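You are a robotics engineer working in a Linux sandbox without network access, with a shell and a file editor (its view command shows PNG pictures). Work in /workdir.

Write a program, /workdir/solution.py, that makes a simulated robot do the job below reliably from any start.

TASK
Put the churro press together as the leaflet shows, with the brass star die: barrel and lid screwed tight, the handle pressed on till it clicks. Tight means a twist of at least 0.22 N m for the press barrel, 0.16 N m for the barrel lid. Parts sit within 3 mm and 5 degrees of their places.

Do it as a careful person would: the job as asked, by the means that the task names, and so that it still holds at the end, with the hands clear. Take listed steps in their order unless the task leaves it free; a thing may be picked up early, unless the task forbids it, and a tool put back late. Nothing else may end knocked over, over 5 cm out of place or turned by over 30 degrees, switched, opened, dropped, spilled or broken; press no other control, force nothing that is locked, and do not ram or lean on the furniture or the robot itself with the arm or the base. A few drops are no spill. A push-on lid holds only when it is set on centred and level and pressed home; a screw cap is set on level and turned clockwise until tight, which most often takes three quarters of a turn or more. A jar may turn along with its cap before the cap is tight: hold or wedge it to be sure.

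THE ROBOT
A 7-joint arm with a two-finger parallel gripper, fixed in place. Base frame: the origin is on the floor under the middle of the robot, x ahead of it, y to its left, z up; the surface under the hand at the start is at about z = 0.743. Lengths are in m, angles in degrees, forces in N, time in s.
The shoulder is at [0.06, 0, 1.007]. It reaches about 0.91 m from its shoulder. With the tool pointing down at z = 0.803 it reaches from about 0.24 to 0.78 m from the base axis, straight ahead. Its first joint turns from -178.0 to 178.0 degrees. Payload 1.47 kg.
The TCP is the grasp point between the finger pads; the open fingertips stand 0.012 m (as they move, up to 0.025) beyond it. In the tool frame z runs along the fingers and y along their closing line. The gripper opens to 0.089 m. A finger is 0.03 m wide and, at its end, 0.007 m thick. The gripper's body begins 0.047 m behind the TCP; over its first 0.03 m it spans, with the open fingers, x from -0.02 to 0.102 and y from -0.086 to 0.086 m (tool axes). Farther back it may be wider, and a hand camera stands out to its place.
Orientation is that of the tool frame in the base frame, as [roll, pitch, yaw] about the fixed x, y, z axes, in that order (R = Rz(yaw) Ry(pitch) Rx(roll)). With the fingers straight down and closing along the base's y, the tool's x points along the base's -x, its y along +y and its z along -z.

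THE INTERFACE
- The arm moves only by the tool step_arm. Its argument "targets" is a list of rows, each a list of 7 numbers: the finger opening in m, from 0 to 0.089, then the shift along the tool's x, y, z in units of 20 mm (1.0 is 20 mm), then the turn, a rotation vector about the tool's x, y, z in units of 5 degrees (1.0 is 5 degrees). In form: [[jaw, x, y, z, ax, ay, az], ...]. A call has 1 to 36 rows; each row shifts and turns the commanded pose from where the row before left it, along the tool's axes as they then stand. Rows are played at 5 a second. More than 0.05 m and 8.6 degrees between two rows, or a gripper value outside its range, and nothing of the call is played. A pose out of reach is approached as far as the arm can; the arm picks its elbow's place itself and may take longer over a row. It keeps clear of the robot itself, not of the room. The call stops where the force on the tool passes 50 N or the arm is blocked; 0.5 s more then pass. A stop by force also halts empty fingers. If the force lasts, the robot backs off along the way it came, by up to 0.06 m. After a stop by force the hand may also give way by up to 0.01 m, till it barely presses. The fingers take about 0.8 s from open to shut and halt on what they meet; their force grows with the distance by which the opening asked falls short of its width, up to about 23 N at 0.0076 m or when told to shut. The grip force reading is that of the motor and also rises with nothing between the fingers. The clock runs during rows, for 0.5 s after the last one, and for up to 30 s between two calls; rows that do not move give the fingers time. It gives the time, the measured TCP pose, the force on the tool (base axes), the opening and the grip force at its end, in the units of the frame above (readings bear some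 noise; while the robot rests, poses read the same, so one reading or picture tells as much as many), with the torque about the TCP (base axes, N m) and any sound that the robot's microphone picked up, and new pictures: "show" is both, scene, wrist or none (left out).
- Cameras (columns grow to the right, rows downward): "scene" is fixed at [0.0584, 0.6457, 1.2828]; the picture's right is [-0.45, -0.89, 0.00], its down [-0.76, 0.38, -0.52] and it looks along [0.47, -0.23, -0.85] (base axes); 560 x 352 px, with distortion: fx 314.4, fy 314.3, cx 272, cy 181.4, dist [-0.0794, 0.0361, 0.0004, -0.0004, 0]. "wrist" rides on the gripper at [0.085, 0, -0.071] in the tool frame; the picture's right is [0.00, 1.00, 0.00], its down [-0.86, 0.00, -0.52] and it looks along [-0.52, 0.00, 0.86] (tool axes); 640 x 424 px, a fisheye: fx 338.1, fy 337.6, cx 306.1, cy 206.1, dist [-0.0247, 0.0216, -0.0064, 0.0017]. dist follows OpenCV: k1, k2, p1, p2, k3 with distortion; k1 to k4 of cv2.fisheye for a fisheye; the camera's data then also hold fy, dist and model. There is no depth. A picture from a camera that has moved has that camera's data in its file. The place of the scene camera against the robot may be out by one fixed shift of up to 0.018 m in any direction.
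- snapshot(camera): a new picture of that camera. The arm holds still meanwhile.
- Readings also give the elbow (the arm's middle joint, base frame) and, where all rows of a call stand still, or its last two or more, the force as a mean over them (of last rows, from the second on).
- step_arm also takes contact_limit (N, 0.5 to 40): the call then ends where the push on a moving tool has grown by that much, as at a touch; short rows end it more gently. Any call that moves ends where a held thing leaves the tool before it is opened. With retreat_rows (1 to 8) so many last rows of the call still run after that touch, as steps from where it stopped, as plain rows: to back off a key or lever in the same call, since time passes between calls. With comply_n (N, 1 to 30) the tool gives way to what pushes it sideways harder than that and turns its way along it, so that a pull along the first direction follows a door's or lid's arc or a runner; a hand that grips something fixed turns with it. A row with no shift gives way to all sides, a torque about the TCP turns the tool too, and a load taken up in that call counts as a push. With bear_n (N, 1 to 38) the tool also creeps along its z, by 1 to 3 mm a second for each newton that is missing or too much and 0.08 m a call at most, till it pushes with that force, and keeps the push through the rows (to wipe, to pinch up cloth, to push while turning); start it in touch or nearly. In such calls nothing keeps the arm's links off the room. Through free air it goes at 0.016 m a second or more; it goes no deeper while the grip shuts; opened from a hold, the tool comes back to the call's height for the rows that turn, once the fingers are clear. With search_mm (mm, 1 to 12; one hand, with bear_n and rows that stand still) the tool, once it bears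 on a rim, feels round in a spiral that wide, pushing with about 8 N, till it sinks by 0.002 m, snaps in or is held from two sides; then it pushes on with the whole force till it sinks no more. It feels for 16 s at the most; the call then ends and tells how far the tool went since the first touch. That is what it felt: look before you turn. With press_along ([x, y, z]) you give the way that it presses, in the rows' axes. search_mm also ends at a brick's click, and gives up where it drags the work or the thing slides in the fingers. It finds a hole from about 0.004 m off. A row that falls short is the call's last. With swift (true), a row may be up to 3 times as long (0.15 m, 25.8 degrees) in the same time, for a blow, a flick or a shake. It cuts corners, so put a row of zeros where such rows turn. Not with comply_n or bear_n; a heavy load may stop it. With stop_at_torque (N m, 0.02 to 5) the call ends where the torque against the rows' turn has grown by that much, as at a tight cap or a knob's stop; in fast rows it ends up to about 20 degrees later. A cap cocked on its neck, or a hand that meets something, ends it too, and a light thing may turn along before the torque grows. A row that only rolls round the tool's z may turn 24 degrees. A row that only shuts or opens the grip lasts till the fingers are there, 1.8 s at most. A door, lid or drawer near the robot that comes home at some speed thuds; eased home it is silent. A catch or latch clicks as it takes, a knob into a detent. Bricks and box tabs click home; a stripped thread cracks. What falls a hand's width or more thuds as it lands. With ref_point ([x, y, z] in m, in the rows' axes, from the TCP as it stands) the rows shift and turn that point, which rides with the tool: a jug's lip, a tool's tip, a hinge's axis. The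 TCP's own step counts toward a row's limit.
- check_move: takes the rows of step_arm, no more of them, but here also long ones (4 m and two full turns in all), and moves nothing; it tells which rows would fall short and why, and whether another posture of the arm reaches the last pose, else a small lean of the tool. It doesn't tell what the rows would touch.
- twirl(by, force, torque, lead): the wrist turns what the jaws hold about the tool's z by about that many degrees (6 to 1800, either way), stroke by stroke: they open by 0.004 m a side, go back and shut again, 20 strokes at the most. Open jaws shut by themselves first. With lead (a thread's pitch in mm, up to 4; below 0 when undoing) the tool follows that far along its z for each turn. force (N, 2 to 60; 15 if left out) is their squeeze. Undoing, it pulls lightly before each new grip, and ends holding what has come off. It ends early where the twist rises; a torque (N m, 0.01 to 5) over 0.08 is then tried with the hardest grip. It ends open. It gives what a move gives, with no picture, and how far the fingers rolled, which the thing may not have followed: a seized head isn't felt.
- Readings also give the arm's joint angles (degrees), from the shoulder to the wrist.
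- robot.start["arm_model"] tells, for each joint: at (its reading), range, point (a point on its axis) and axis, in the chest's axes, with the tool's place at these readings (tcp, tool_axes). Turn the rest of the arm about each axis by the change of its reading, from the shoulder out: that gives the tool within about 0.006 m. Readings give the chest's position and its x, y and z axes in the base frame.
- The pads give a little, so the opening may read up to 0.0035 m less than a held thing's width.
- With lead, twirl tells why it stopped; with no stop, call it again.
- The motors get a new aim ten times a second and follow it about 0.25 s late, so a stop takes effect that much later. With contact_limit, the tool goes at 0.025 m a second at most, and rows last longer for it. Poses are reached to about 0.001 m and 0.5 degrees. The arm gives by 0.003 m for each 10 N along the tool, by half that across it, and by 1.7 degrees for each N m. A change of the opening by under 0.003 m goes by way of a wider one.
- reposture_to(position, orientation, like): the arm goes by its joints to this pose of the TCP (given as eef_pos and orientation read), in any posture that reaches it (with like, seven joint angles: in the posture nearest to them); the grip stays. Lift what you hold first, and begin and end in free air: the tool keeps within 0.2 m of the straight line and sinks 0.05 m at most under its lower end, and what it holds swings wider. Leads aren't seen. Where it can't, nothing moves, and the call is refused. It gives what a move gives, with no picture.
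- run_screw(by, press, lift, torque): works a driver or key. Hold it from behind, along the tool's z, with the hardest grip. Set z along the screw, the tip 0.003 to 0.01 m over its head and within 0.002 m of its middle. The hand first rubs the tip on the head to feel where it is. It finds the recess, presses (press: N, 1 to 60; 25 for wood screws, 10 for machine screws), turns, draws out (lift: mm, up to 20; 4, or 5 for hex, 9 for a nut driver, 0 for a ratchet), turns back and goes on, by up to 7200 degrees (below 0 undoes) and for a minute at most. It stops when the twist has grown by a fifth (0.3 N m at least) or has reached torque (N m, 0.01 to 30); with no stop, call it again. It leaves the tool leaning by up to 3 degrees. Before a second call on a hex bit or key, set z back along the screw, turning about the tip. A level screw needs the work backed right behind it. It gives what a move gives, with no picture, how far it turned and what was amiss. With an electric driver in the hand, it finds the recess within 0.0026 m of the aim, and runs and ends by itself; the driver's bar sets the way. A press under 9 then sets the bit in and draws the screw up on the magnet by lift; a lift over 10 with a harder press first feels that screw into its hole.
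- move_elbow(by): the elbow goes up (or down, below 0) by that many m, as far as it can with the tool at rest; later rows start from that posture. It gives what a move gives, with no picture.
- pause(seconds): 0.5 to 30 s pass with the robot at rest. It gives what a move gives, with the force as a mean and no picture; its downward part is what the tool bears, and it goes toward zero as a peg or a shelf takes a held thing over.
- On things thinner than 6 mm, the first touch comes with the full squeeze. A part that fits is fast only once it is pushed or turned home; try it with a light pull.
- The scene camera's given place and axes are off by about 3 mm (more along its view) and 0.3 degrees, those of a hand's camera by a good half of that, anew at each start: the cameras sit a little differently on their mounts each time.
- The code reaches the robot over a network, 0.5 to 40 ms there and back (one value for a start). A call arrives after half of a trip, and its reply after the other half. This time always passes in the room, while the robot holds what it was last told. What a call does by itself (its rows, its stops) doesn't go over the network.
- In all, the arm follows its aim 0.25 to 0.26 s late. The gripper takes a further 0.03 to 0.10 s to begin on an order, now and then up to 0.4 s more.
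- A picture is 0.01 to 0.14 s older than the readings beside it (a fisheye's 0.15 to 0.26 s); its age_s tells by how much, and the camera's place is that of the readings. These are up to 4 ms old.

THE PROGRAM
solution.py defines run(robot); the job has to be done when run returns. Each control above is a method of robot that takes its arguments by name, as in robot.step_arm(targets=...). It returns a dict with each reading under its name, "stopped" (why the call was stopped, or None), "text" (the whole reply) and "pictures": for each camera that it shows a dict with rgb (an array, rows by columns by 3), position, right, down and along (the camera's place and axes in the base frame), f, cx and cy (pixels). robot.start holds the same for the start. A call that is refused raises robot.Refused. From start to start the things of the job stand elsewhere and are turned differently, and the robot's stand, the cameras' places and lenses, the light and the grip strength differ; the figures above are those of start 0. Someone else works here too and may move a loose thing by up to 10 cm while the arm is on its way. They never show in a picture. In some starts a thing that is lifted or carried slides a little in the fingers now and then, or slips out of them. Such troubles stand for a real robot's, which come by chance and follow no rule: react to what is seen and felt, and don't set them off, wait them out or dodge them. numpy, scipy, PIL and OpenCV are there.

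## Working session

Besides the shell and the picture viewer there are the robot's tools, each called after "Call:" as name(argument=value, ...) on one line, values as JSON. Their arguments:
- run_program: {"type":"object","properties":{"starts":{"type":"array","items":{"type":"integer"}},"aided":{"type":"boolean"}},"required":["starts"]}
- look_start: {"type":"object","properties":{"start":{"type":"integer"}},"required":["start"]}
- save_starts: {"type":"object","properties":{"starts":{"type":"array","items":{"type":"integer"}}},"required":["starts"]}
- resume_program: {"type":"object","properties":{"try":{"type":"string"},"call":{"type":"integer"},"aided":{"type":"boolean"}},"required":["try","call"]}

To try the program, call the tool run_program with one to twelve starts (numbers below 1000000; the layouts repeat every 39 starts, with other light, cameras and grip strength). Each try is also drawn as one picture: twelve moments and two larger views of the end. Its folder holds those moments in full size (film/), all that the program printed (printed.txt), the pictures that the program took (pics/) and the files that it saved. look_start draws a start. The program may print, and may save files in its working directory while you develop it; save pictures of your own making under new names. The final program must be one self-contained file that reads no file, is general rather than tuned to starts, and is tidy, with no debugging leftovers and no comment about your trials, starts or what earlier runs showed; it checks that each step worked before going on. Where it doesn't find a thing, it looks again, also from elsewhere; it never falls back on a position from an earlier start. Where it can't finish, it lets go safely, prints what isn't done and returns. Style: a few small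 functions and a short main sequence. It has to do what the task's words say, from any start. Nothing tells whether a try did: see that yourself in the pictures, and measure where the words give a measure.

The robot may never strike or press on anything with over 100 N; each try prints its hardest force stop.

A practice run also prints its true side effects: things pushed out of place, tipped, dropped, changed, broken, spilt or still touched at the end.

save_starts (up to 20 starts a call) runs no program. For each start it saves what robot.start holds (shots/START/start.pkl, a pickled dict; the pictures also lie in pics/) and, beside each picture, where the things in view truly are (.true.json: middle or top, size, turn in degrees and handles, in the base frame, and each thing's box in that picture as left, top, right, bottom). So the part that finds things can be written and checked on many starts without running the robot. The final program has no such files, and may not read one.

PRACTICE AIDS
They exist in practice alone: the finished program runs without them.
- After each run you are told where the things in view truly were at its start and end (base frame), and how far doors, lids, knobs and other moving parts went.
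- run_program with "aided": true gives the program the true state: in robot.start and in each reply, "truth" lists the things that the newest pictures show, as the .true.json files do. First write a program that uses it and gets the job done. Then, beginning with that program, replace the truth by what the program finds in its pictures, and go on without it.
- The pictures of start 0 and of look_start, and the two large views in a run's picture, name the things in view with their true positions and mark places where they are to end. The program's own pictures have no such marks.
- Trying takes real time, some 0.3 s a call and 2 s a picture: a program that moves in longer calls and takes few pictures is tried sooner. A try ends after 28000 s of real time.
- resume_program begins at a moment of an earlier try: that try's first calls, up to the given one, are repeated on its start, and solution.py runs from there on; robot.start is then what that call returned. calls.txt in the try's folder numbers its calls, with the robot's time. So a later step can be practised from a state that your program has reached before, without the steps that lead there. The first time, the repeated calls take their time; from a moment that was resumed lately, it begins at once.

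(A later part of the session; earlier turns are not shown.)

```bash
cd /workdir && cat src/a1_head.py src/a3_parts.py src/b_arm.py
```

```text
"""Puts the churro press together: seal, star die, barrel, plunger, lid, handle and drip dish."""
from contextlib import suppress
from copy import copy
from dataclasses import dataclass, replace
from functools import partial
from itertools import combinations, product

import cv2
import numpy as np
from scipy import ndimage
from scipy.spatial.transform import Rotation

UP = np.array([0.0, 0.0, 1.0])
SHOULDER = np.array([0.06, 0.0, 1.007])
TABLE = 0.743
OPEN = 0.089
ATTEMPTS = 24


class Trouble(Exception):
    """A step did not go as planned."""


# ---------------------------------------------------------------- geometry

def unit(v):
    return v / (np.linalg.norm(v, axis=-1, keepdims=True) + 1e-12)


def level(angle):
    """Horizontal unit vector(s) at an angle (degrees) from the base's x."""
    a = np.radians(angle)
    return np.stack([np.cos(a), np.sin(a), np.zeros_like(a)], -1)


def heading(v):
    return np.degrees(np.arctan2(v[..., 1], v[..., 0]))


def wrap(angle):
    return (angle + 180) % 360 - 180


def angle_between(a, b):
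    return np.degrees(np.arccos(np.clip(np.sum(a * b, -1), -1, 1)))


def turn(vector):
    """Rotation matrix of a rotation vector in degrees."""
    return Rotation.from_rotvec(vector, degrees=True).as_matrix()


def turn_between(a, b):
    """The angle between two sets of axes."""
    return np.degrees(np.arccos(np.clip((np.sum(a * b, (-2, -1)) - 1) / 2, -1, 1)))


def swing(a, b):
    """The shortest rotation that takes direction a to direction b."""
    return turn(unit(np.cross(a, b)) * angle_between(a, b)[..., None])


def hand_axes(yaw, along=-UP):
    """Tool axes with the camera side toward yaw, then leant so that the fingers point along."""
    return swing(-UP, along) @ turn(np.multiply.outer(yaw, UP)) @ np.diag([1.0, -1.0, -1.0])


def hand_yaw(R):
    return heading((swing(R[:, 2], -UP) @ R)[:, 0])


def fingertip(width):
    """How far the fingertips stand beyond the TCP at an opening."""
    return np.sqrt(0.055 ** 2 - (0.035465 - (OPEN - width) / 2) ** 2) - 0.030039


@dataclass
class Pose:
    p: np.ndarray
    R: np.ndarray

    @property
    def axis(self):
        return self.R[..., 2]

    def __matmul__(self, other):
        return Pose(self.p + (self.R @ other.p[..., None])[..., 0], self.R @ other.R)

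    def __getitem__(self, index):
        return Pose(self.p[index], self.R[index])

    def inverse(self):
        back = np.swapaxes(self.R, -1, -2)
        return Pose(-(back @ self.p[..., None])[..., 0], back)

    def shifted(self, by):
        return Pose(self.p + by, self.R)

    def carry(self, points):
        """Points of this frame in the base frame."""
        return points @ np.swapaxes(self.R, -1, -2) + self.p[..., None, :]

    def local(self, points):
        return (points - self.p) @ self.R


def stack(poses):
    return Pose(np.array([pose.p for pose in poses]), np.array([pose.R for pose in poses]))


def backed(hand, by):
    return hand.shifted(-by * hand.axis)


def posture(hand):
    """With the elbow up: the wrist centre, the forearm's direction and the last joint's angle."""
    z = hand.axis
    forearm = unit(unit((hand.p - SHOULDER) * [1, 1, 0]) - 0.6 * UP)
    for _ in range(3):
        offset = unit(forearm - z * np.sum(forearm * z, -1, keepdims=True))
        wrist = hand.p - 0.247 * z - 0.076 * offset
        span = np.linalg.norm(wrist - SHOULDER, axis=-1)
        bend = np.arccos(np.clip((span ** 2 + 0.351 ** 2 - 0.298 ** 2) / (2 * span * 0.351), -1, 1))
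        slope = np.arcsin((wrist[..., 2] - SHOULDER[2]) / span) - bend - 0.22
        forearm = level(heading(wrist - SHOULDER)) * np.cos(slope)[..., None] + UP * np.sin(slope)[..., None]
    x = hand.R[..., 0]
    roll = np.degrees(np.arctan2(np.sum(np.cross(offset, x) * z, -1), np.sum(offset * x, -1)))
    return wrist, forearm, roll


def cramp(hand):
    """By how many degrees the wrist comes too near to being straight, or is bent backward."""
    forearm, side = posture(hand)[1], unit(np.cross(UP, hand.p - SHOULDER))
    inward, aside = (90 - angle_between(hand.axis, way) for way in (np.cross(side, forearm), side))
    return (24 - np.hypot(inward.clip(0), aside)).clip(0) + (-inward).clip(0)


def stretch(hand):
    """How far the arm would have to stretch past its comfortable range; below 0: fold past it."""
    arm = posture(hand)[0] - SHOULDER
    return (np.linalg.norm(arm, axis=-1) - 0.63).clip(0) - (0.14 - np.hypot(arm[..., 0], arm[..., 1])).clip(0)


def reachable(hand):
    return (np.abs(stretch(hand)) < 0.01) & (np.abs(posture(hand)[2]) < 150)


def within_reach(hand):
    """The pose, drawn toward a comfortable distance from the robot."""
    for _ in range(4):
        hand = hand.shifted(-stretch(hand) * level(heading(hand.p - SHOULDER)))
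    return hand


# ---------------------------------------------------------------- the parts

# Colours as ranges of log(red / green), log(green / blue) and brightness, with the mat as reference.
MAT_RGB = np.array([75.0, 98.0, 83.5])
GREEN = (-0.36, -0.12), (0.07, 0.24), (15, 170)
GREY = (-0.10, 0.10), (-0.09, 0.10), (25, 400)
STEEL = *GREY[:2], (78, 400)
BLACK = *GREY[:2], (15, 100)
WHITE = (-0.06, 0.11), (-0.02, 0.14), (85, 400)
WOOD = (0.13, 0.38), (0.22, 0.54), (45, 220)
RED = (0.15, 1.4), (-0.1, 0.2), (25, 220)
ORANGE = (0.36, 1.1), (0.26, 1.1), (40, 220)
BRASS = (0.0, 0.8), (0.5, 2.0), (25, 300)


def ring(radius, z, count=12):
    return radius * level(np.arange(count) * 360 / count) + z * UP


def resting(height=0.0, tilt=0.0, roll=0.0):
    """A way to lie on the mat: the height of the origin, and the turns from upright about y and x."""
    return Pose(height * UP, turn([0, tilt, 0]) @ turn([roll, 0, 0]))


@dataclass(eq=False)
class Part:
    """A part in its own frame: origin in the middle of its underside, z up its axis."""
    name: str
    solids: list
    colour: tuple
    spots: np.ndarray               # where that colour shows from above
    rests: tuple = (resting(),)     # ways in which it is laid out
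    falls: tuple = ()               # further ways to lie after a fall
    twins: int = 1                  # ways to lie, rolled about x, that look alike from afar
    period: float = 0               # turn about z that brings it back onto itself; 0 if round
    width: float = 0.0              # between the fingers
    grip: float = 0.0               # height on the axis where the fingers hold it
    depth: float = 0.0              # how far the fingertips go past that height
    regrip: tuple = ()              # another width and height, for standing it up again
    mouth: float = 0.0              # height of the origin over the mat where it first meets the press
    seat: float = 0.0               # that height in the finished press
    give: float = 0.002             # how far over its seat it may be let go
    least: float = 0.2              # a fit to the pictures below this is some other thing
    wobble: float = 2.5             # a tilt that pictures do not tell from upright
    torque: float = 0.0             # for a thread: the twist that it is tightened to

    @property
    def height(self):
        return max(solid.centre[2] + solid.half[2] for solid in self.solids)

    @property
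    def yaws(self):
        """Turns about z after which it looks the same."""
        return np.arange(0.0, 360, self.period or 10)

    @property
    def landing(self):
        """Height of the origin once it is put on, before any screwing."""
        return self.seat + (THREAD_LENGTH if self.torque else 0.0)


THREAD_LENGTH, THREAD_PITCH = 0.006, 0.003

# The bare steel of the handle's hub, as points and their normals: its flanks, its socket's rim and its cap.
HUB_TOP = 0.0207
HUB_FLANKS = level(np.add.outer([50, 230], np.arange(0, 81, 16)).ravel())
HUB_POINTS = np.vstack([*(0.0109 * HUB_FLANKS + z * UP for z in np.linspace(0.002, 0.017, 6)),
                        ring(0.0087, 0, 24), ring(0.007, HUB_TOP, 18), ring(0.003, HUB_TOP, 11)])
HUB_NORMALS = np.vstack([*[HUB_FLANKS] * 6, *[-UP] * 24, *[UP] * 29])

# The stand's frame: origin on the mat under the neck, x along the bridge, -y toward the front.
PLATE_TOP = 0.0103
PLATE = Solid((-0.068, -0.095, 0.004), (0.068, 0.045, PLATE_TOP))
NECK = Part('neck', [tube(0.024, 0.054, 0.066, bore=0.0147), tube(0.0147, 0.054, 0.0643, bore=0.0137)],
            RED, ring(0.04, PLATE_TOP), width=0.048, grip=0.06, depth=0.005)
STAND = Part('stand', NECK.solids + [
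    PLATE, Solid((-0.064, -0.0116, 0.048), (0.064, 0.0116, 0.0535)), tube(0.034, 0.049, 0.0537, bore=0.0137),
    *(tube(0.0068, PLATE_TOP, 0.048, x=x) for x in (-0.055, 0.055)),
    *(tube(0.0039, 0.0535, 0.0545, x=x) for x in (-0.055, 0.055))],
    RED, ring(0.06, PLATE_TOP, 24) - [0, 0.025, 0], period=360)

SEAL = Part('seal', [tube(0.0295, 0.0008, 0.0039, bore=0.0248)], ORANGE, ring(0.0272, 0.003),
            rests=(resting(), resting(0.004), resting(0.008)),
            width=0.059, grip=0.002, depth=0.003, mouth=0.066, seat=0.054, give=0.006)
DIE = Part('star die', [tube(0.0125, 0.001, 0.024), tube(0.0228, 0.0245, 0.031)], BRASS,
           np.vstack([ring(0.016, 0.029, 8), ring(0.005, 0.012, 4)]),
           rests=(resting(), resting(0.009, 66)), falls=(resting(0.031, 180),), regrip=(0.025, 0.013),
           width=0.046, grip=0.028, depth=0.006, mouth=0.066, seat=0.042, give=0.016)
BARREL = Part('barrel', [tube(0.028, 0.0005, 0.1096, bore=0.0245)], GREY, ring(0.0262, 0.1096),
              falls=(resting(0.028, 90),), regrip=(0.056, 0.075),
              width=0.056, grip=0.097, depth=0.015, mouth=0.074, seat=0.058, torque=0.33)
PLUNGER = Part('plunger', [tube(0.024, 0.002, 0.015), tube(0.0049, 0.015, 0.1305)], WHITE, ring(0.016, 0.012),
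               falls=(resting(0.026, 99.4),), regrip=(0.010, 0.06),
               width=0.010, grip=0.122, depth=0.012, mouth=0.168, seat=0.074, give=0.008)
LID = Part('lid', [tube(0.024, 0.001, 0.01, bore=0.009), tube(0.0287, 0.01, 0.0232, bore=0.0051)], BLACK,
           ring(0.018, 0.019), falls=(resting(0.0232, 180), resting(0.0287, 90)), twins=2, regrip=(0.058, 0.014),
           width=0.058, grip=0.0165, depth=0.0065, mouth=0.206, seat=0.1605, torque=0.27)
HANDLE = Part('handle', [tube(0.0109, 0, 0.0115, bore=0.0064), tube(0.0109, 0.0115, 0.0184),
                         Solid((-0.0475, -0.0084, 0.001), (0.0475, 0.0084, 0.0172))],
              WOOD, np.array([(x, 0, 0.012) for x in (-0.04, -0.03, -0.02, 0.02, 0.03, 0.04)]), period=180,
              falls=(resting(HUB_TOP, 180), resting(0.0109, 0, 90), resting(0.0475, 90)), twins=4,
              width=0.022, grip=0.0105, depth=0.0075, mouth=0.206, seat=0.1945, give=0.006, wobble=10)
DISH = Part('drip dish', [tube(0.029, 0, 0.017, bore=0.026, floor=0.0035)], STEEL,
            np.vstack([ring(0.0275, 0.017), ring(0.01, 0.004)]),
            falls=(resting(0.017, 180), resting(0.029, 90)), twins=2,
            width=0.058, grip=0.0095, depth=0.0055, mouth=0.012, seat=0.012, give=0.003, least=0.33)
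PARTS = [SEAL, DIE, BARREL, PLUNGER, LID, HANDLE, DISH]


def with_parts(base, parts):
    """The stand and the parts in their places on it, as one body."""
    return replace(base, solids=base.solids + [solid.raised(part.seat) for part in parts for solid in part.solids])


# ---------------------------------------------------------------- the arm

class Arm:
    """Moves the hand to poses in the base frame and keeps the newest readings."""

    def __init__(self, robot):
        self.robot, self.jaw, self.gain, self.sounds = robot, OPEN, np.ones(3), []
        self.calibrated = False
        self.read(robot.start)
        self.mount = self.pose.inverse() @ camera_pose(robot.start['pictures']['wrist'])

    def read(self, reply):
        R = Rotation.from_euler('xyz', reply['orientation'], degrees=True).as_matrix()
        self.pose = Pose(np.array(reply['eef_pos'], float), R)
        self.width, self.joints = reply['width'], reply['joint angles']
        self.torque, self.stopped = np.array(reply['ft_torque']), reply['stopped']
        note(None, setattr(self, 'force', np.array(reply['wrist_force'])))
        self.sounds += [str(reply['heard'])] if reply.get('heard') else []
        return not self.stopped

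    @property
    def holding(self):
        return self.jaw == 0 and self.width > 0.004

    def path(self, goals, step=0.04, twist=8.0):
        """Poses through the goals; the hand turns the way that keeps its last joint in range."""
        def between(count):
            t = np.arange(count + 1) / count
            along = unit(first.axis + np.outer(t, goal.axis - first.axis))
            return Pose(first.p + np.outer(t, goal.p - first.p), hand_axes(first_yaw + t * (yaw - first_yaw), along))

        poses, first = [], self.pose
        free_yaw = heading(first.p - SHOULDER) - self.joints[6]
        yaw = free_yaw + wrap(hand_yaw(first.R) - free_yaw)
        for goal, step in zip(goals, np.broadcast_to(step, len(goals))):
            first_yaw, free_yaw = yaw, heading(goal.p - SHOULDER) - posture(goal)[2]
            yaw += wrap(hand_yaw(goal.R) - yaw)
            if abs(yaw - free_yaw) > 180 and abs(yaw - first_yaw) > 20:
                yaw = free_yaw + wrap(yaw - free_yaw)
            rough = between(10).R
            angle = 10.5 * turn_between(rough[:-1], rough[1:]).max()
            poses += list(between(int(max(np.linalg.norm(goal.p - first.p) / step, angle / twist)) + 1)[1:])
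            first = goal
        return poses

    def rows(self, goals, step, twist):
        poses = stack([self.pose, *self.path(goals, step, twist)])
        steps = poses[:-1].inverse() @ poses[1:]
        spins = Rotation.from_matrix(steps.R).as_rotvec(degrees=True)
        return np.column_stack([np.full(len(spins), self.jaw), steps.p / 0.02, spins / 5]).tolist()

    def can_follow(self, goals):
        return not self.robot.check_move(targets=self.rows(goals, 0.15, 24)[:36])['stopped']

    def move(self, *goals, step=0.04, twist=8.0, **options):
        """True if the hand got to the last goal without a stop."""
        rows = self.rows(goals, step, twist)
        rows += [[self.jaw] + [0.0] * 6] * (len(rows) > 3 and not options)
        return all(self.read(self.robot.step_arm(targets=rows[first:first + 36], **options))
                   for first in range(0, len(rows), 36))

    def go(self, *goals, **options):
        if not self.move(*goals, **options) or np.linalg.norm(goals[-1].p - self.pose.p) > 0.015:
            raise Trouble(f'a move fell short: {self.stopped}')

    def lift_elbow(self):
        if abs(np.prod(np.sin(np.radians(self.joints[1:3])))) > 0.35:
            self.read(self.robot.move_elbow(by=0.3))

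    def unwind(self):
        """Brings the elbow back over the arm if it has swung far aside; the hand has to be high and clear."""
        if abs(self.joints[2]) > 60:
            bearing = heading(self.pose.p - SHOULDER)
            self.read(self.robot.reposture_to(
                position=[*(SHOULDER + 0.35 * level(bearing))[:2], 1.15], orientation=[180.0, 0.0, float(bearing)],
                like=[float(bearing), -15.0, 0.0, 100.0, 0.0, 95.0, 0.0]))

    def settle(self, goal, point=(0, 0, 0)):
        """Moves to a near goal and trims away what the joints' friction leaves at a point of the tool."""
        self.go(goal, step=0.02, twist=5)
        for _ in range(7):
            error = goal.p - self.pose.p + (goal.R - self.pose.R) @ point
            spin = Rotation.from_matrix(goal.R @ self.pose.R.T).as_rotvec(degrees=True)
            if np.linalg.norm(error * [1, 1, 0.6]) < 0.0003 and np.linalg.norm(spin) < 0.5:
                break
            R = turn(0.6 * spin * (np.linalg.norm(spin) > 0.3)) @ self.pose.R
            self.go(Pose(self.pose.p + 0.6 * error - (R - self.pose.R) @ point, R))

    def feel(self, by, limit=4.0, step=0.003):
        """Moves slowly until the hand meets something; True if it did."""
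        return not self.move(self.pose.shifted(by), step=step, contact_limit=limit)

    def still(self, count=1, **options):
        return self.read(self.robot.step_arm(targets=[[self.jaw] + [0.0] * 6] * count, **options))

    def twist(self, count=4):
        """The mean torque about the vertical over so many readings."""
        total = 0.0
        for _ in range(count):
            self.still()
            total += self.torque[2] / count
        return total

    def grip(self, width):
        self.jaw = float(min(width, OPEN))
        self.still()

    def twirl(self, **how):
        self.read(self.robot.twirl(**how))
        self.jaw = float(min(self.width, OPEN))

    def look(self):
        self.still()
        picture = self.robot.snapshot(camera='wrist')['pictures']['wrist']
        return View(picture, self.pose, self.mount, self.width, self.gain)
```

```bash
cd /workdir && cat src/e_plan.py
```

```text
# ---------------------------------------------------------------- planning

SLACK = 0.006           # gap between each open finger and the part
DISH_DROP = 0.078       # how far in front of the neck the dish is set down
NUDGE = 0.06            # how far a part is pushed that cannot be gripped where it lies
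YAWS = np.arange(0, 360, 10.0)
TILTS = [(0, 0.0), (15, 6.0), (90, 25.0), (100, 30.0)]      # at which a part may be put down, with their costs


def hold(part, yaws, pitch=0.0, shift=0.0, depth=1.0, roll=0.0):
    """Hand poses in the part's frame: turned by yaws, pitched about the closing line, slid along the pads."""
    R = turn(np.multiply.outer(yaws, UP)) @ turn([roll, 0, 0]) @ turn([0, pitch, 0]) @ np.diag([1.0, -1.0, -1.0])
    return Pose(part.grip * UP + R @ [shift, 0, depth * part.depth - fingertip(part.width)], R)


def holds(part, pitches, rolls=(0,)):
    """Ways to hold the part that keep the rest of it clear of the hand, with their costs, the plainest first."""
    ways = product(pitches, (0, -0.008, 0.008), (1, 0.6), rolls)
    points = wire(part.solids, 0.004)
    hand = fingers(part.width + 0.002, SLACK)[:6] + [Solid((-0.036, -0.056, -0.2), (0.112, 0.056, -0.044))]
    found = [(0.12 * min(abs(pitch), 70) + 300 * abs(shift) + 6 * (1 - depth),
              hold(part, part.yaws, pitch, shift, depth, roll)) for pitch, shift, depth, roll in ways]
    return sorted((way for way in found if distance(hand, way[1][0].local(points)).min() > 0), key=lambda f: f[0])


def leaning_hands(*slopes):
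    """Tool axes turned all round, upright and leaning every way at these slopes."""
    leans = [-UP] + [unit(level(way) * slope - UP) for slope in slopes for way in np.arange(0, 360, 45.0)]
    return np.vstack([hand_axes(YAWS[::3], np.tile(lean, (12, 1))) for lean in leans])


def ways_up(hand):
    """Shifts, for each metre of rise, by which to leave a pose: straight up, back along leaning fingers,
    or, where the arm does not reach over it, slanting to either side."""
    ways = [UP] + [hand.axis / hand.axis[2]] * int(-0.97 < hand.axis[2] < -0.3)
    if stretch(hand.shifted(0.12 * UP)) > 0.01:
        ways += list(UP + 0.7 * level(heading(hand.p - SHOULDER) + np.array([-105, 105])))
    return ways


class Bench:
    """What is known of the table: where the things are, and how near the hand comes to them."""

    def __init__(self):
        self.mat = self.stand = self.clutter = None
        self.loose, self.fitted, self.barred, self.dropped = {}, [], [], set()
        self.backgrounds = {}   # for each part: views of the table with that part blanked out
        self.held = None        # the part in the fingers and the hand's pose in its frame
        self.drawn = False      # the stand has been drawn nearer
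        self.pressed = False    # the handle has been pressed home
        self.entry = 0.0        # the dish is slid in from this far aside of the stand's front

    def seat(self, part, height=None):
        return self.stand.shifted((part.seat if height is None else height) * UP)

    def press(self):
        return [(STAND, self.stand)] + [(part, self.seat(part)) for part in self.fitted]

    def things(self, but=None):
        return [thing for thing in self.press() + list(self.loose.items()) if thing[0] is not but]

    def todo(self):
        return [part for part in PARTS if part not in self.fitted]

    def lose(self, part):
        self.loose.pop(part, None)
        self.dropped.add(part)

    def at_press(self, pose):
        return np.linalg.norm((pose.p - self.stand.p)[:2]) < 0.04

    def offset(self, part):
        """Where a part is from its place in the press, in the stand's axes; far off unless it is upright."""
        if part not in self.loose or angle_between(self.loose[part].axis, UP) > 4:
            return np.ones(3)
        return self.seat(part).local(self.loose[part].p)

    def seated(self, part):
        x, y, z = self.offset(part)
        if np.hypot(x, y) > (0.0021 if part is DISH else 0.003) or not -0.003 < z < 0.0018:
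            return False
        return part is not HANDLE or (self.pressed and abs(self.loose[part].R[:, 0] @ self.stand.R[:, 1]) < 0.05)

    def landed(self, part):
        """True if the part is on the press, ready to be screwed, pressed or slid home."""
        x, y, z = self.offset(part)
        if part is DISH:
            return abs(x) < 0.012 - y and np.hypot(x, y) < DISH_DROP + 0.012 and abs(z) < 0.003
        highest = part.mouth if part is HANDLE else part.landing
        return np.hypot(x, y) < 0.003 and -0.003 < z < highest - part.seat + 0.0018

    def shortfall(self, points, margins, but):
        """For each row of points: by how many mm they come too near to things; going into them counts more.
        The leaflet is taken to lean right behind the mat, which is doubtful where a part has strayed there."""
        local = self.mat.local(points)
        x, z = local[..., 0], local[..., 2]
        leaflet = np.maximum((MAT_HALF[0] + 0.025 - x) * 0.81 + z * 0.59, z - 0.265)
        strays = [pose.p for pose in self.loose.values() if self.mat.local(pose.p)[0] > MAT_HALF[0]]
        doubt = sum(np.linalg.norm(points - stray, axis=-1) < 0.08 for stray in strays)
        cells = np.round([z / Survey.STEP, *((local[..., k] + Survey.HALF[k]) / Survey.CELL for k in (1, 0))])
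        inside = [np.clip(c, 0, n - 1).astype(int) for c, n in zip(cells, self.clutter.shape)]
        clutter = self.clutter[tuple(inside)] + np.maximum(cells[0] - inside[0], 0) * Survey.STEP
        total = 0
        for weight, gap, margin in ((1, nearest(self.things(but), points), margins), (1, clutter, margins),
                                    (np.where(doubt, 0.02, 0.5), leaflet, margins), (1, z + 0.0005, margins - 0.004)):
            short = weight * sum(rate * (limit - gap).clip(0)
                                 for rate, limit in ((1, margin), (3, np.minimum(margin, 0.001)), (15, -0.0015)))
            total = total + 1000 * (short.max(-1) + 5 * short.mean(-1))
        return total

    def crowding(self, hands, width, but=None, slack=SLACK, load=(), spare=0.0):
        """Cost of each hand pose by nearness to things and strain on the arm.
        load: points that it carries; spare: more room to keep."""
        links = fingers(width, slack)
        groups = [(wire(links[:2], 0.011), 0.004), (wire(links[2:], 0.02), 0.007), (wire(HAND_BODY, 0.03), 0.012),
                  (np.reshape(load, (-1, 3)), 0.008)]
        wrists, forearms, _ = posture(hands)
        arms = [(wrists - along * forearms)[:, None] + np.vstack([ring(0.045, -0.03, 5), -0.06 * UP])
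                for along in (0, 0.08, 0.16)]
        points = np.hstack([hands.carry(np.vstack([g[0] for g in groups])), *arms])
        margins = np.concatenate([np.full(len(points), margin) for points, margin in groups] + [[0.025] * 18])
        strain = 0.4 * cramp(hands) + 1000 * (stretch(hands) - 0.01).clip(0)
        return self.shortfall(points, margins + np.reshape(spare, (-1, 1)), but) + strain

    def cost(self, hands, *sizes, **options):
        """The crowding of poses to stop in; infinite out of reach, and higher where a try has failed."""
        costs, good = np.full(len(hands.p), np.inf), reachable(hands)
        if good.any():
            costs[good] = self.crowding(hands[good], *sizes, **options)
        for bad in self.barred:
            alike = (np.abs(hands.R[..., 1] @ bad.R[:, 1]) > 0.93) & (hands.axis @ bad.axis > 0.97)
            costs += 25 * (alike & (np.linalg.norm(hands.p - bad.p, axis=1) < 0.05))
        return costs

    def spot(self, part):
        """Where the part is set down."""
        ahead = self.stand.R @ level(self.entry - 90) * DISH_DROP * (part is DISH)
        return self.seat(part, part.landing).shifted(ahead)

    def placings(self, part, grip, width):
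        """Poses for the part on that spot, and their costs with this grip."""
        poses = self.spot(part) @ Pose(np.zeros((len(part.yaws), 3)), turn(np.outer(part.yaws, UP)))
        return poses, sum(self.cost((poses @ grip).shifted(rise * UP), width, part)
                          for rise in (part.give, part.mouth - part.landing + 0.008))

    def free_spots(self, part):
        """The best few free patches of the mat for the part, with their costs."""
        spots = self.mat.carry(grid(np.subtract(MAT_HALF, 0.05), 0.02).reshape(-1, 3))
        costs = self.shortfall(spots[:, None] + np.vstack([ring(0.03, 0.04), ring(0.03, 0.02), ring(0.015, 0.02, 6)]),
                               0.02, part)
        costs += 100 * (0.2 - np.linalg.norm(spots - self.stand.p, axis=1)).clip(0)
        costs += 30 * np.abs(np.linalg.norm((spots - SHOULDER)[:, :2], axis=1) - 0.44)
        best = []
        for index in np.argsort(costs):
            if len(best) < 6 and all(np.linalg.norm(spots[index] - spots[other]) > 0.05 for other in best):
                best.append(index)
        return spots[best], costs[best] - costs.min()

    def standings(self, part, grip, width, patches):
        """Poses that stand the part on a patch, or lay it on its side for another grip, and their costs."""
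        hinge = np.array([0.0, 1.0, 0.0]) if part.period else grip.R[:, 1]
        tilts = [(tilt, cost) for tilt, cost in TILTS if tilt % 90 == 0 or not part.period]
        ways = [(spot, turn(yaw * UP) @ turn(side * tilt * hinge), spot_cost + cost)
                for (spot, spot_cost), (tilt, cost), yaw in product(zip(*patches), tilts, YAWS[::3])
                for side in ((1, -1) if tilt else (1,))]
        spots, R, costs = (np.array(v) for v in zip(*ways))
        points = wire(part.solids, 0.014)
        poses = Pose(spots - R[..., 2] * part.height / 2, R)
        poses = poses.shifted((TABLE - poses.carry(points)[..., 2].min(1, keepdims=True)) * UP)
        costs += 10 * np.sum(poses.axis * level(heading(spots - SHOULDER)), -1).clip(0)
        return poses, costs + self.leaning_cost((poses @ grip).shifted(0.002 * UP), width, part)

    def leaning_cost(self, hands, width, but):
        """The cost of poses that work on the mat, where the hand cannot lean far."""
        leans = angle_between(hands.axis, -UP)
        costs = np.full(len(leans), np.inf)
        costs[leans < 70] = 0.03 * leans[leans < 70] + self.cost(hands[leans < 70], width, but)
        return costs

    def plan_place(self, part, grip, hand):
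        poses, costs = self.placings(part, grip, part.width)
        if costs.min() > 60:
            raise Trouble(f'the {part.name} cannot be put on as it is held')
        return poses[np.argmin(costs + 0.05 * angle_between((poses @ grip).R[..., 0], hand.R[:, 0]))]

    def best_grip(self, part, width, ways, ends, hand):
        """Of the ways to hold it, the grip (hand in the part's frame) that best suits picking and putting down."""
        best, best_cost = None, np.inf
        for cost, grips in ways:
            if cost >= best_cost:
                break
            hands = self.loose[part] @ grips
            cost = cost + self.leaning_cost(hands, width, part)
            if cost.min() >= best_cost:
                continue
            cost += ends(part, grips[0], width)[1].min() + 0.004 * angle_between(hands.R[..., 0], hand.R[:, 0])
            for clear in (backed(hands, 0.035), hands.shifted(0.02 * UP)):
                cost[cost < best_cost] += 0.5 * self.cost(clear[cost < best_cost], width, part)
            if cost.min() < best_cost:
                best, best_cost = grips[cost.argmin()], cost.min()
        return best, best_cost

    def plan_grasp(self, part, hand):
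        """A grip (or None), the part's width there, and whether that takes it to the press or only stands it up."""
        grip, cost = self.best_grip(part, part.width, holds(part, np.arange(-67.5, 68, 7.5)), self.placings, hand)
        plan = grip, part.width, True
        note('plan', part, round(cost, 1), grip and round(float(angle_between(grip.axis, -UP))))
        if cost > 30:
            width, height = part.regrip or (part.width, part.grip)
            ways = holds(replace(part, width=width, grip=height, depth=min(part.depth, 0.007)),
                         np.arange(-180, 180, 7.5), (0, 90) if part.period else (0,))
            standings = partial(self.standings, patches=self.free_spots(part))
            other, detour = self.best_grip(part, width, ways, standings, hand)
            note('rescue', part, round(detour, 1), other and round(float(angle_between(other.axis, -UP))))
            if detour + 15 < cost:
                plan = other, width, False
        return plan

    def plan_nudge(self, part):
        """The shut hand before and after a push that moves the part toward a free patch of the mat, or None."""
        body, R = self.loose[part].carry(wire(part.solids, 0.006)), leaning_hands(0.35, 0.7, 1.05, 1.5)
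        middle, spots = np.append(body[:, :2].mean(0), body[:, 2].min() + 0.004), self.free_spots(part)[0]
        tips = fingertip(0.0) * R[..., 2]
        tips[:, 2] = Pose(np.zeros(3), R).carry(wire(fingers(0.0)[:2], 0.01))[..., 2].min(1)
        best, best_cost = None, 70.0
        for way, gap in product(level(YAWS[::3]), (0.012, 0.024, 0.036, 0.048)):
            ahead, aside = (body - middle) @ way, (body - middle) @ np.cross(UP, way)
            starts = Pose(middle + (ahead[np.abs(aside) < 0.02].min() - gap) * way - tips, R)
            ends = starts.shifted((gap / 2 + NUDGE) * way)
            before, after = (np.linalg.norm(spots - middle - by * way, axis=1).min() for by in (0, NUDGE))
            path = body + 0.006 * UP + np.outer([0.3, 0.6, 1], NUDGE * way)[:, None]
            cost = 400 * (NUDGE + after - before) + self.shortfall(path, 0.005, part).max() + 150 * gap
            cost = cost + 0.1 * angle_between(R[..., 2], -UP)
            for hands, but in ((starts, None), (ends, part), (starts.shifted(0.03 * UP), None)):
                cost[cost < best_cost] += self.cost(hands[cost < best_cost], 0.0, but, 0.0)
            if cost.min() < best_cost:
                best, best_cost = (starts[cost.argmin()], ends[cost.argmin()]), cost.min()
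        note('nudge', part, best_cost, best and best[0].p, best and best[1].p, best and best[0].axis)
        return best

    def plan_push(self, start, bound=np.inf):
        """The cost of pushing the dish from start to its place with the shut hand, and the hand before and after."""
        tips, way = wire(fingers(0.0)[:2], 0.004), unit((self.stand.p - start) * [1, 1, 0])
        sides, yaws = map(np.ravel, np.meshgrid(np.arange(-90, 91, 15), np.arange(0, 360, 15)))
        best = bound, None, None
        for lean in range(20, 63, 6):
            along = level(heading(way) + sides) * np.sin(np.radians(lean)) - UP * np.cos(np.radians(lean))
            R = hand_axes(heading(way) + yaws, along)
            points = Pose(np.zeros(3), R).carry(tips)
            low = points[..., 2].min(1)
            lead = np.where(points[..., 2] < low[:, None] + 0.012, points @ way, -1)
            weights = np.exp((lead - lead.max(1, keepdims=True)) / 0.0005)
            weights /= weights.sum(1, keepdims=True)
            touch = (points * weights[..., None]).sum(1)
            breadth = np.sqrt((((points - touch[:, None]) @ np.cross(UP, way)) ** 2 * weights).sum(1))
            touch[:, 2] = low
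            ends = Pose(self.seat(DISH).p - DISH.width / 2 * way + 0.003 * UP - touch, R)
            starts = ends.shifted((start - self.stand.p) * [1, 1, 0] - 0.006 * way)
            cost = 0.15 * lean + 0.01 * np.abs(sides) + 1000 * (0.004 - breadth).clip(0)
            for hands in (ends, starts):
                cost[cost < best[0]] += self.cost(hands[cost < best[0]], 0.0, DISH, 0.0)
            if cost.min() < best[0]:
                best = cost.min(), starts[cost.argmin()], ends[cost.argmin()]
        return best

    def plan_entry(self):
        """Chooses the side from which the dish is slid in, as near the front as the arm can manage."""
        best, best_cost = 0.0, np.inf
        for self.entry in (0.0, 20.0, -20.0, 38.0, -38.0):
            detour = 0.2 * abs(self.entry)
            if detour + 6 < best_cost:
                cost, start, _ = self.plan_push(self.spot(DISH).p, best_cost - detour)
                best, best_cost = (self.entry, cost + detour) if start else (best, best_cost)
        note('entry', best, best_cost)
        self.entry = best

    def load(self):
        """The part in the fingers and its outline in the tool frame."""
        part, grip = self.held or (None, None)
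        return part, grip.inverse().carry(wire(part.solids, 0.014)) if part else ()

    def plan_route(self, arm, goal):
        """Poses that lead to the goal over or round whatever stands between, or None."""
        (part, load), ends, span = self.load(), (arm.pose, goal), (goal.p - arm.pose.p) * [1, 1, 0]
        lowest = max(arm.pose.p[2], goal.p[2], (TABLE + 0.18) * (not part and np.linalg.norm(span) > 0.1))
        ways = product(np.arange(0, 0.31, 0.03), (0, 0.1, -0.1, 0.18, -0.18), *map(ways_up, ends))
        allowed = self.crowding(stack(ends), arm.width, part, 0.0, load)
        best, best_cost = None, np.inf
        for rise, detour, *up in sorted(ways, key=lambda way: way[0] + abs(way[1])):
            if 60 * (rise + abs(detour)) >= best_cost:
                break
            via = [end.shifted((lowest + rise - end.p[2]) * way) for end, way in zip(ends, up)]
            if detour:
                via.insert(1, Pose((via[0].p + via[1].p) / 2 + span / 4 + detour * unit(np.cross(UP, span)), goal.R))
            route = [*map(within_reach, via), goal]
            hands = stack(arm.path(route, 0.02, 12))
            far = np.array([np.linalg.norm(hands.p - end.p, axis=1) for end in ends])
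            costs = self.crowding(hands, arm.width, part, 0.0, load, np.minimum(far.min(0) / 4, 0.015))
            worst = (costs - (allowed[:, None] * (far < 0.06)).max(0)).max()
            if worst < 18 and worst + 60 * (rise + abs(detour)) < best_cost:
                best, best_cost = route, worst + 60 * (rise + abs(detour))
        note('route', best_cost) if best_cost > 20 else None
        return best

    def plan_hover(self, hand):
        """A pose over the one that sets the held part down, from which to see both it and the press."""
        (part, load), rises = self.load(), np.array([0.03, 0.018, 0.008])
        hands = hand.shifted(np.outer(part.mouth - part.landing + rises, UP))
        hands = Pose(hands.p, np.array([hand.R] * 3))
        return hands[np.argmin(self.cost(hands, part.width, part, 0.0, load) - 200 * rises)]

    def plan_rest(self, arm):
        """A pose of the hand that puts the held part down on the mat."""
        part, grip = self.held
        poses, costs = self.standings(part, grip, arm.width, self.free_spots(part))
        costs += 10 * np.linalg.norm(poses.p - arm.pose.p, axis=1)
        note('rest', part, costs.min(), poses[costs.argmin()])
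        return (poses @ grip)[np.argmin(costs + 0.01 * angle_between((poses @ grip).R[..., 0], arm.pose.R[:, 0]))]

    def plan_look(self, arm, target, views):
        """A free pose of the open hand that shows a point well, from another side than the views do."""
        R, best, best_cost = leaning_hands(0.35, 0.7), arm.pose, np.inf
        for aside, back in ((0, 0.07), (0, 0.11), (0.05, 0.11), (0.05, 0.16), (0.08, 0.24)):
            hands = Pose(target + R @ [aside, 0, -back], R)
            sights = unit((hands @ arm.mount).p - target)
            cost = 60 * back + 0.05 * angle_between(hands.axis, -UP) + 0.15 * abs(angle_between(sights, UP) - 35)
            cost += 0.01 * turn_between(arm.pose.R, R)
            for view in views:
                cost += 0.25 * (55 - angle_between(sights, unit(view.camera.p - target))).clip(0)
            rays = target + sights[:, None] * np.linspace(0.04, 0.2, 17)[:, None]
            cost += 3 * (nearest(self.things(), rays) < 0.004).sum(1)
            for some in np.array_split(np.argsort(cost), 8):
                if cost[some[0]] < best_cost:
                    total = cost[some] + self.cost(hands[some], OPEN, slack=0.0, spare=0.015)
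                    if total.min() < best_cost:
                        best, best_cost = hands[some[total.argmin()]], total.min()
        return best

    def plan_shift(self):
        """A pose close by for the stand, if work on it would be at the arm's limit where it is, or None."""
        def strain(stands):
            neck = stands.p - SHOULDER
            aside = np.abs(wrap(heading(-stands.R[..., 1]) - heading(neck)))
            limit = np.interp(aside, [0, 40, 90], [0.58, 0.62, 0.665])
            return 1000 * (np.hypot(neck[..., 0], neck[..., 1]) - limit).clip(0)

        if strain(self.stand) < 3:
            return None
        ways = heading(SHOULDER - self.stand.p) + np.arange(-60, 61, 12)
        ways, lengths, turns = map(np.ravel, np.meshgrid(ways, np.arange(0.008, 0.041, 0.008), [0, -10, 10, -20, 20]))
        middles = self.stand.carry(PLATE.centre[None] * [1, 1, 0]) + level(ways) * lengths[:, None]
        R = turn(np.outer(turns, UP)) @ self.stand.R
        stands = Pose(middles - R @ (PLATE.centre * [1, 1, 0]), R)
        rim = wire([PLATE], 0.008)
        costs = 2 * self.shortfall(stands.carry(rim[rim[:, 2] > 0.005]), 0.005, STAND)
        return stands[np.argmin(costs + strain(stands) + 50 * lengths + 0.15 * np.abs(turns))]
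```

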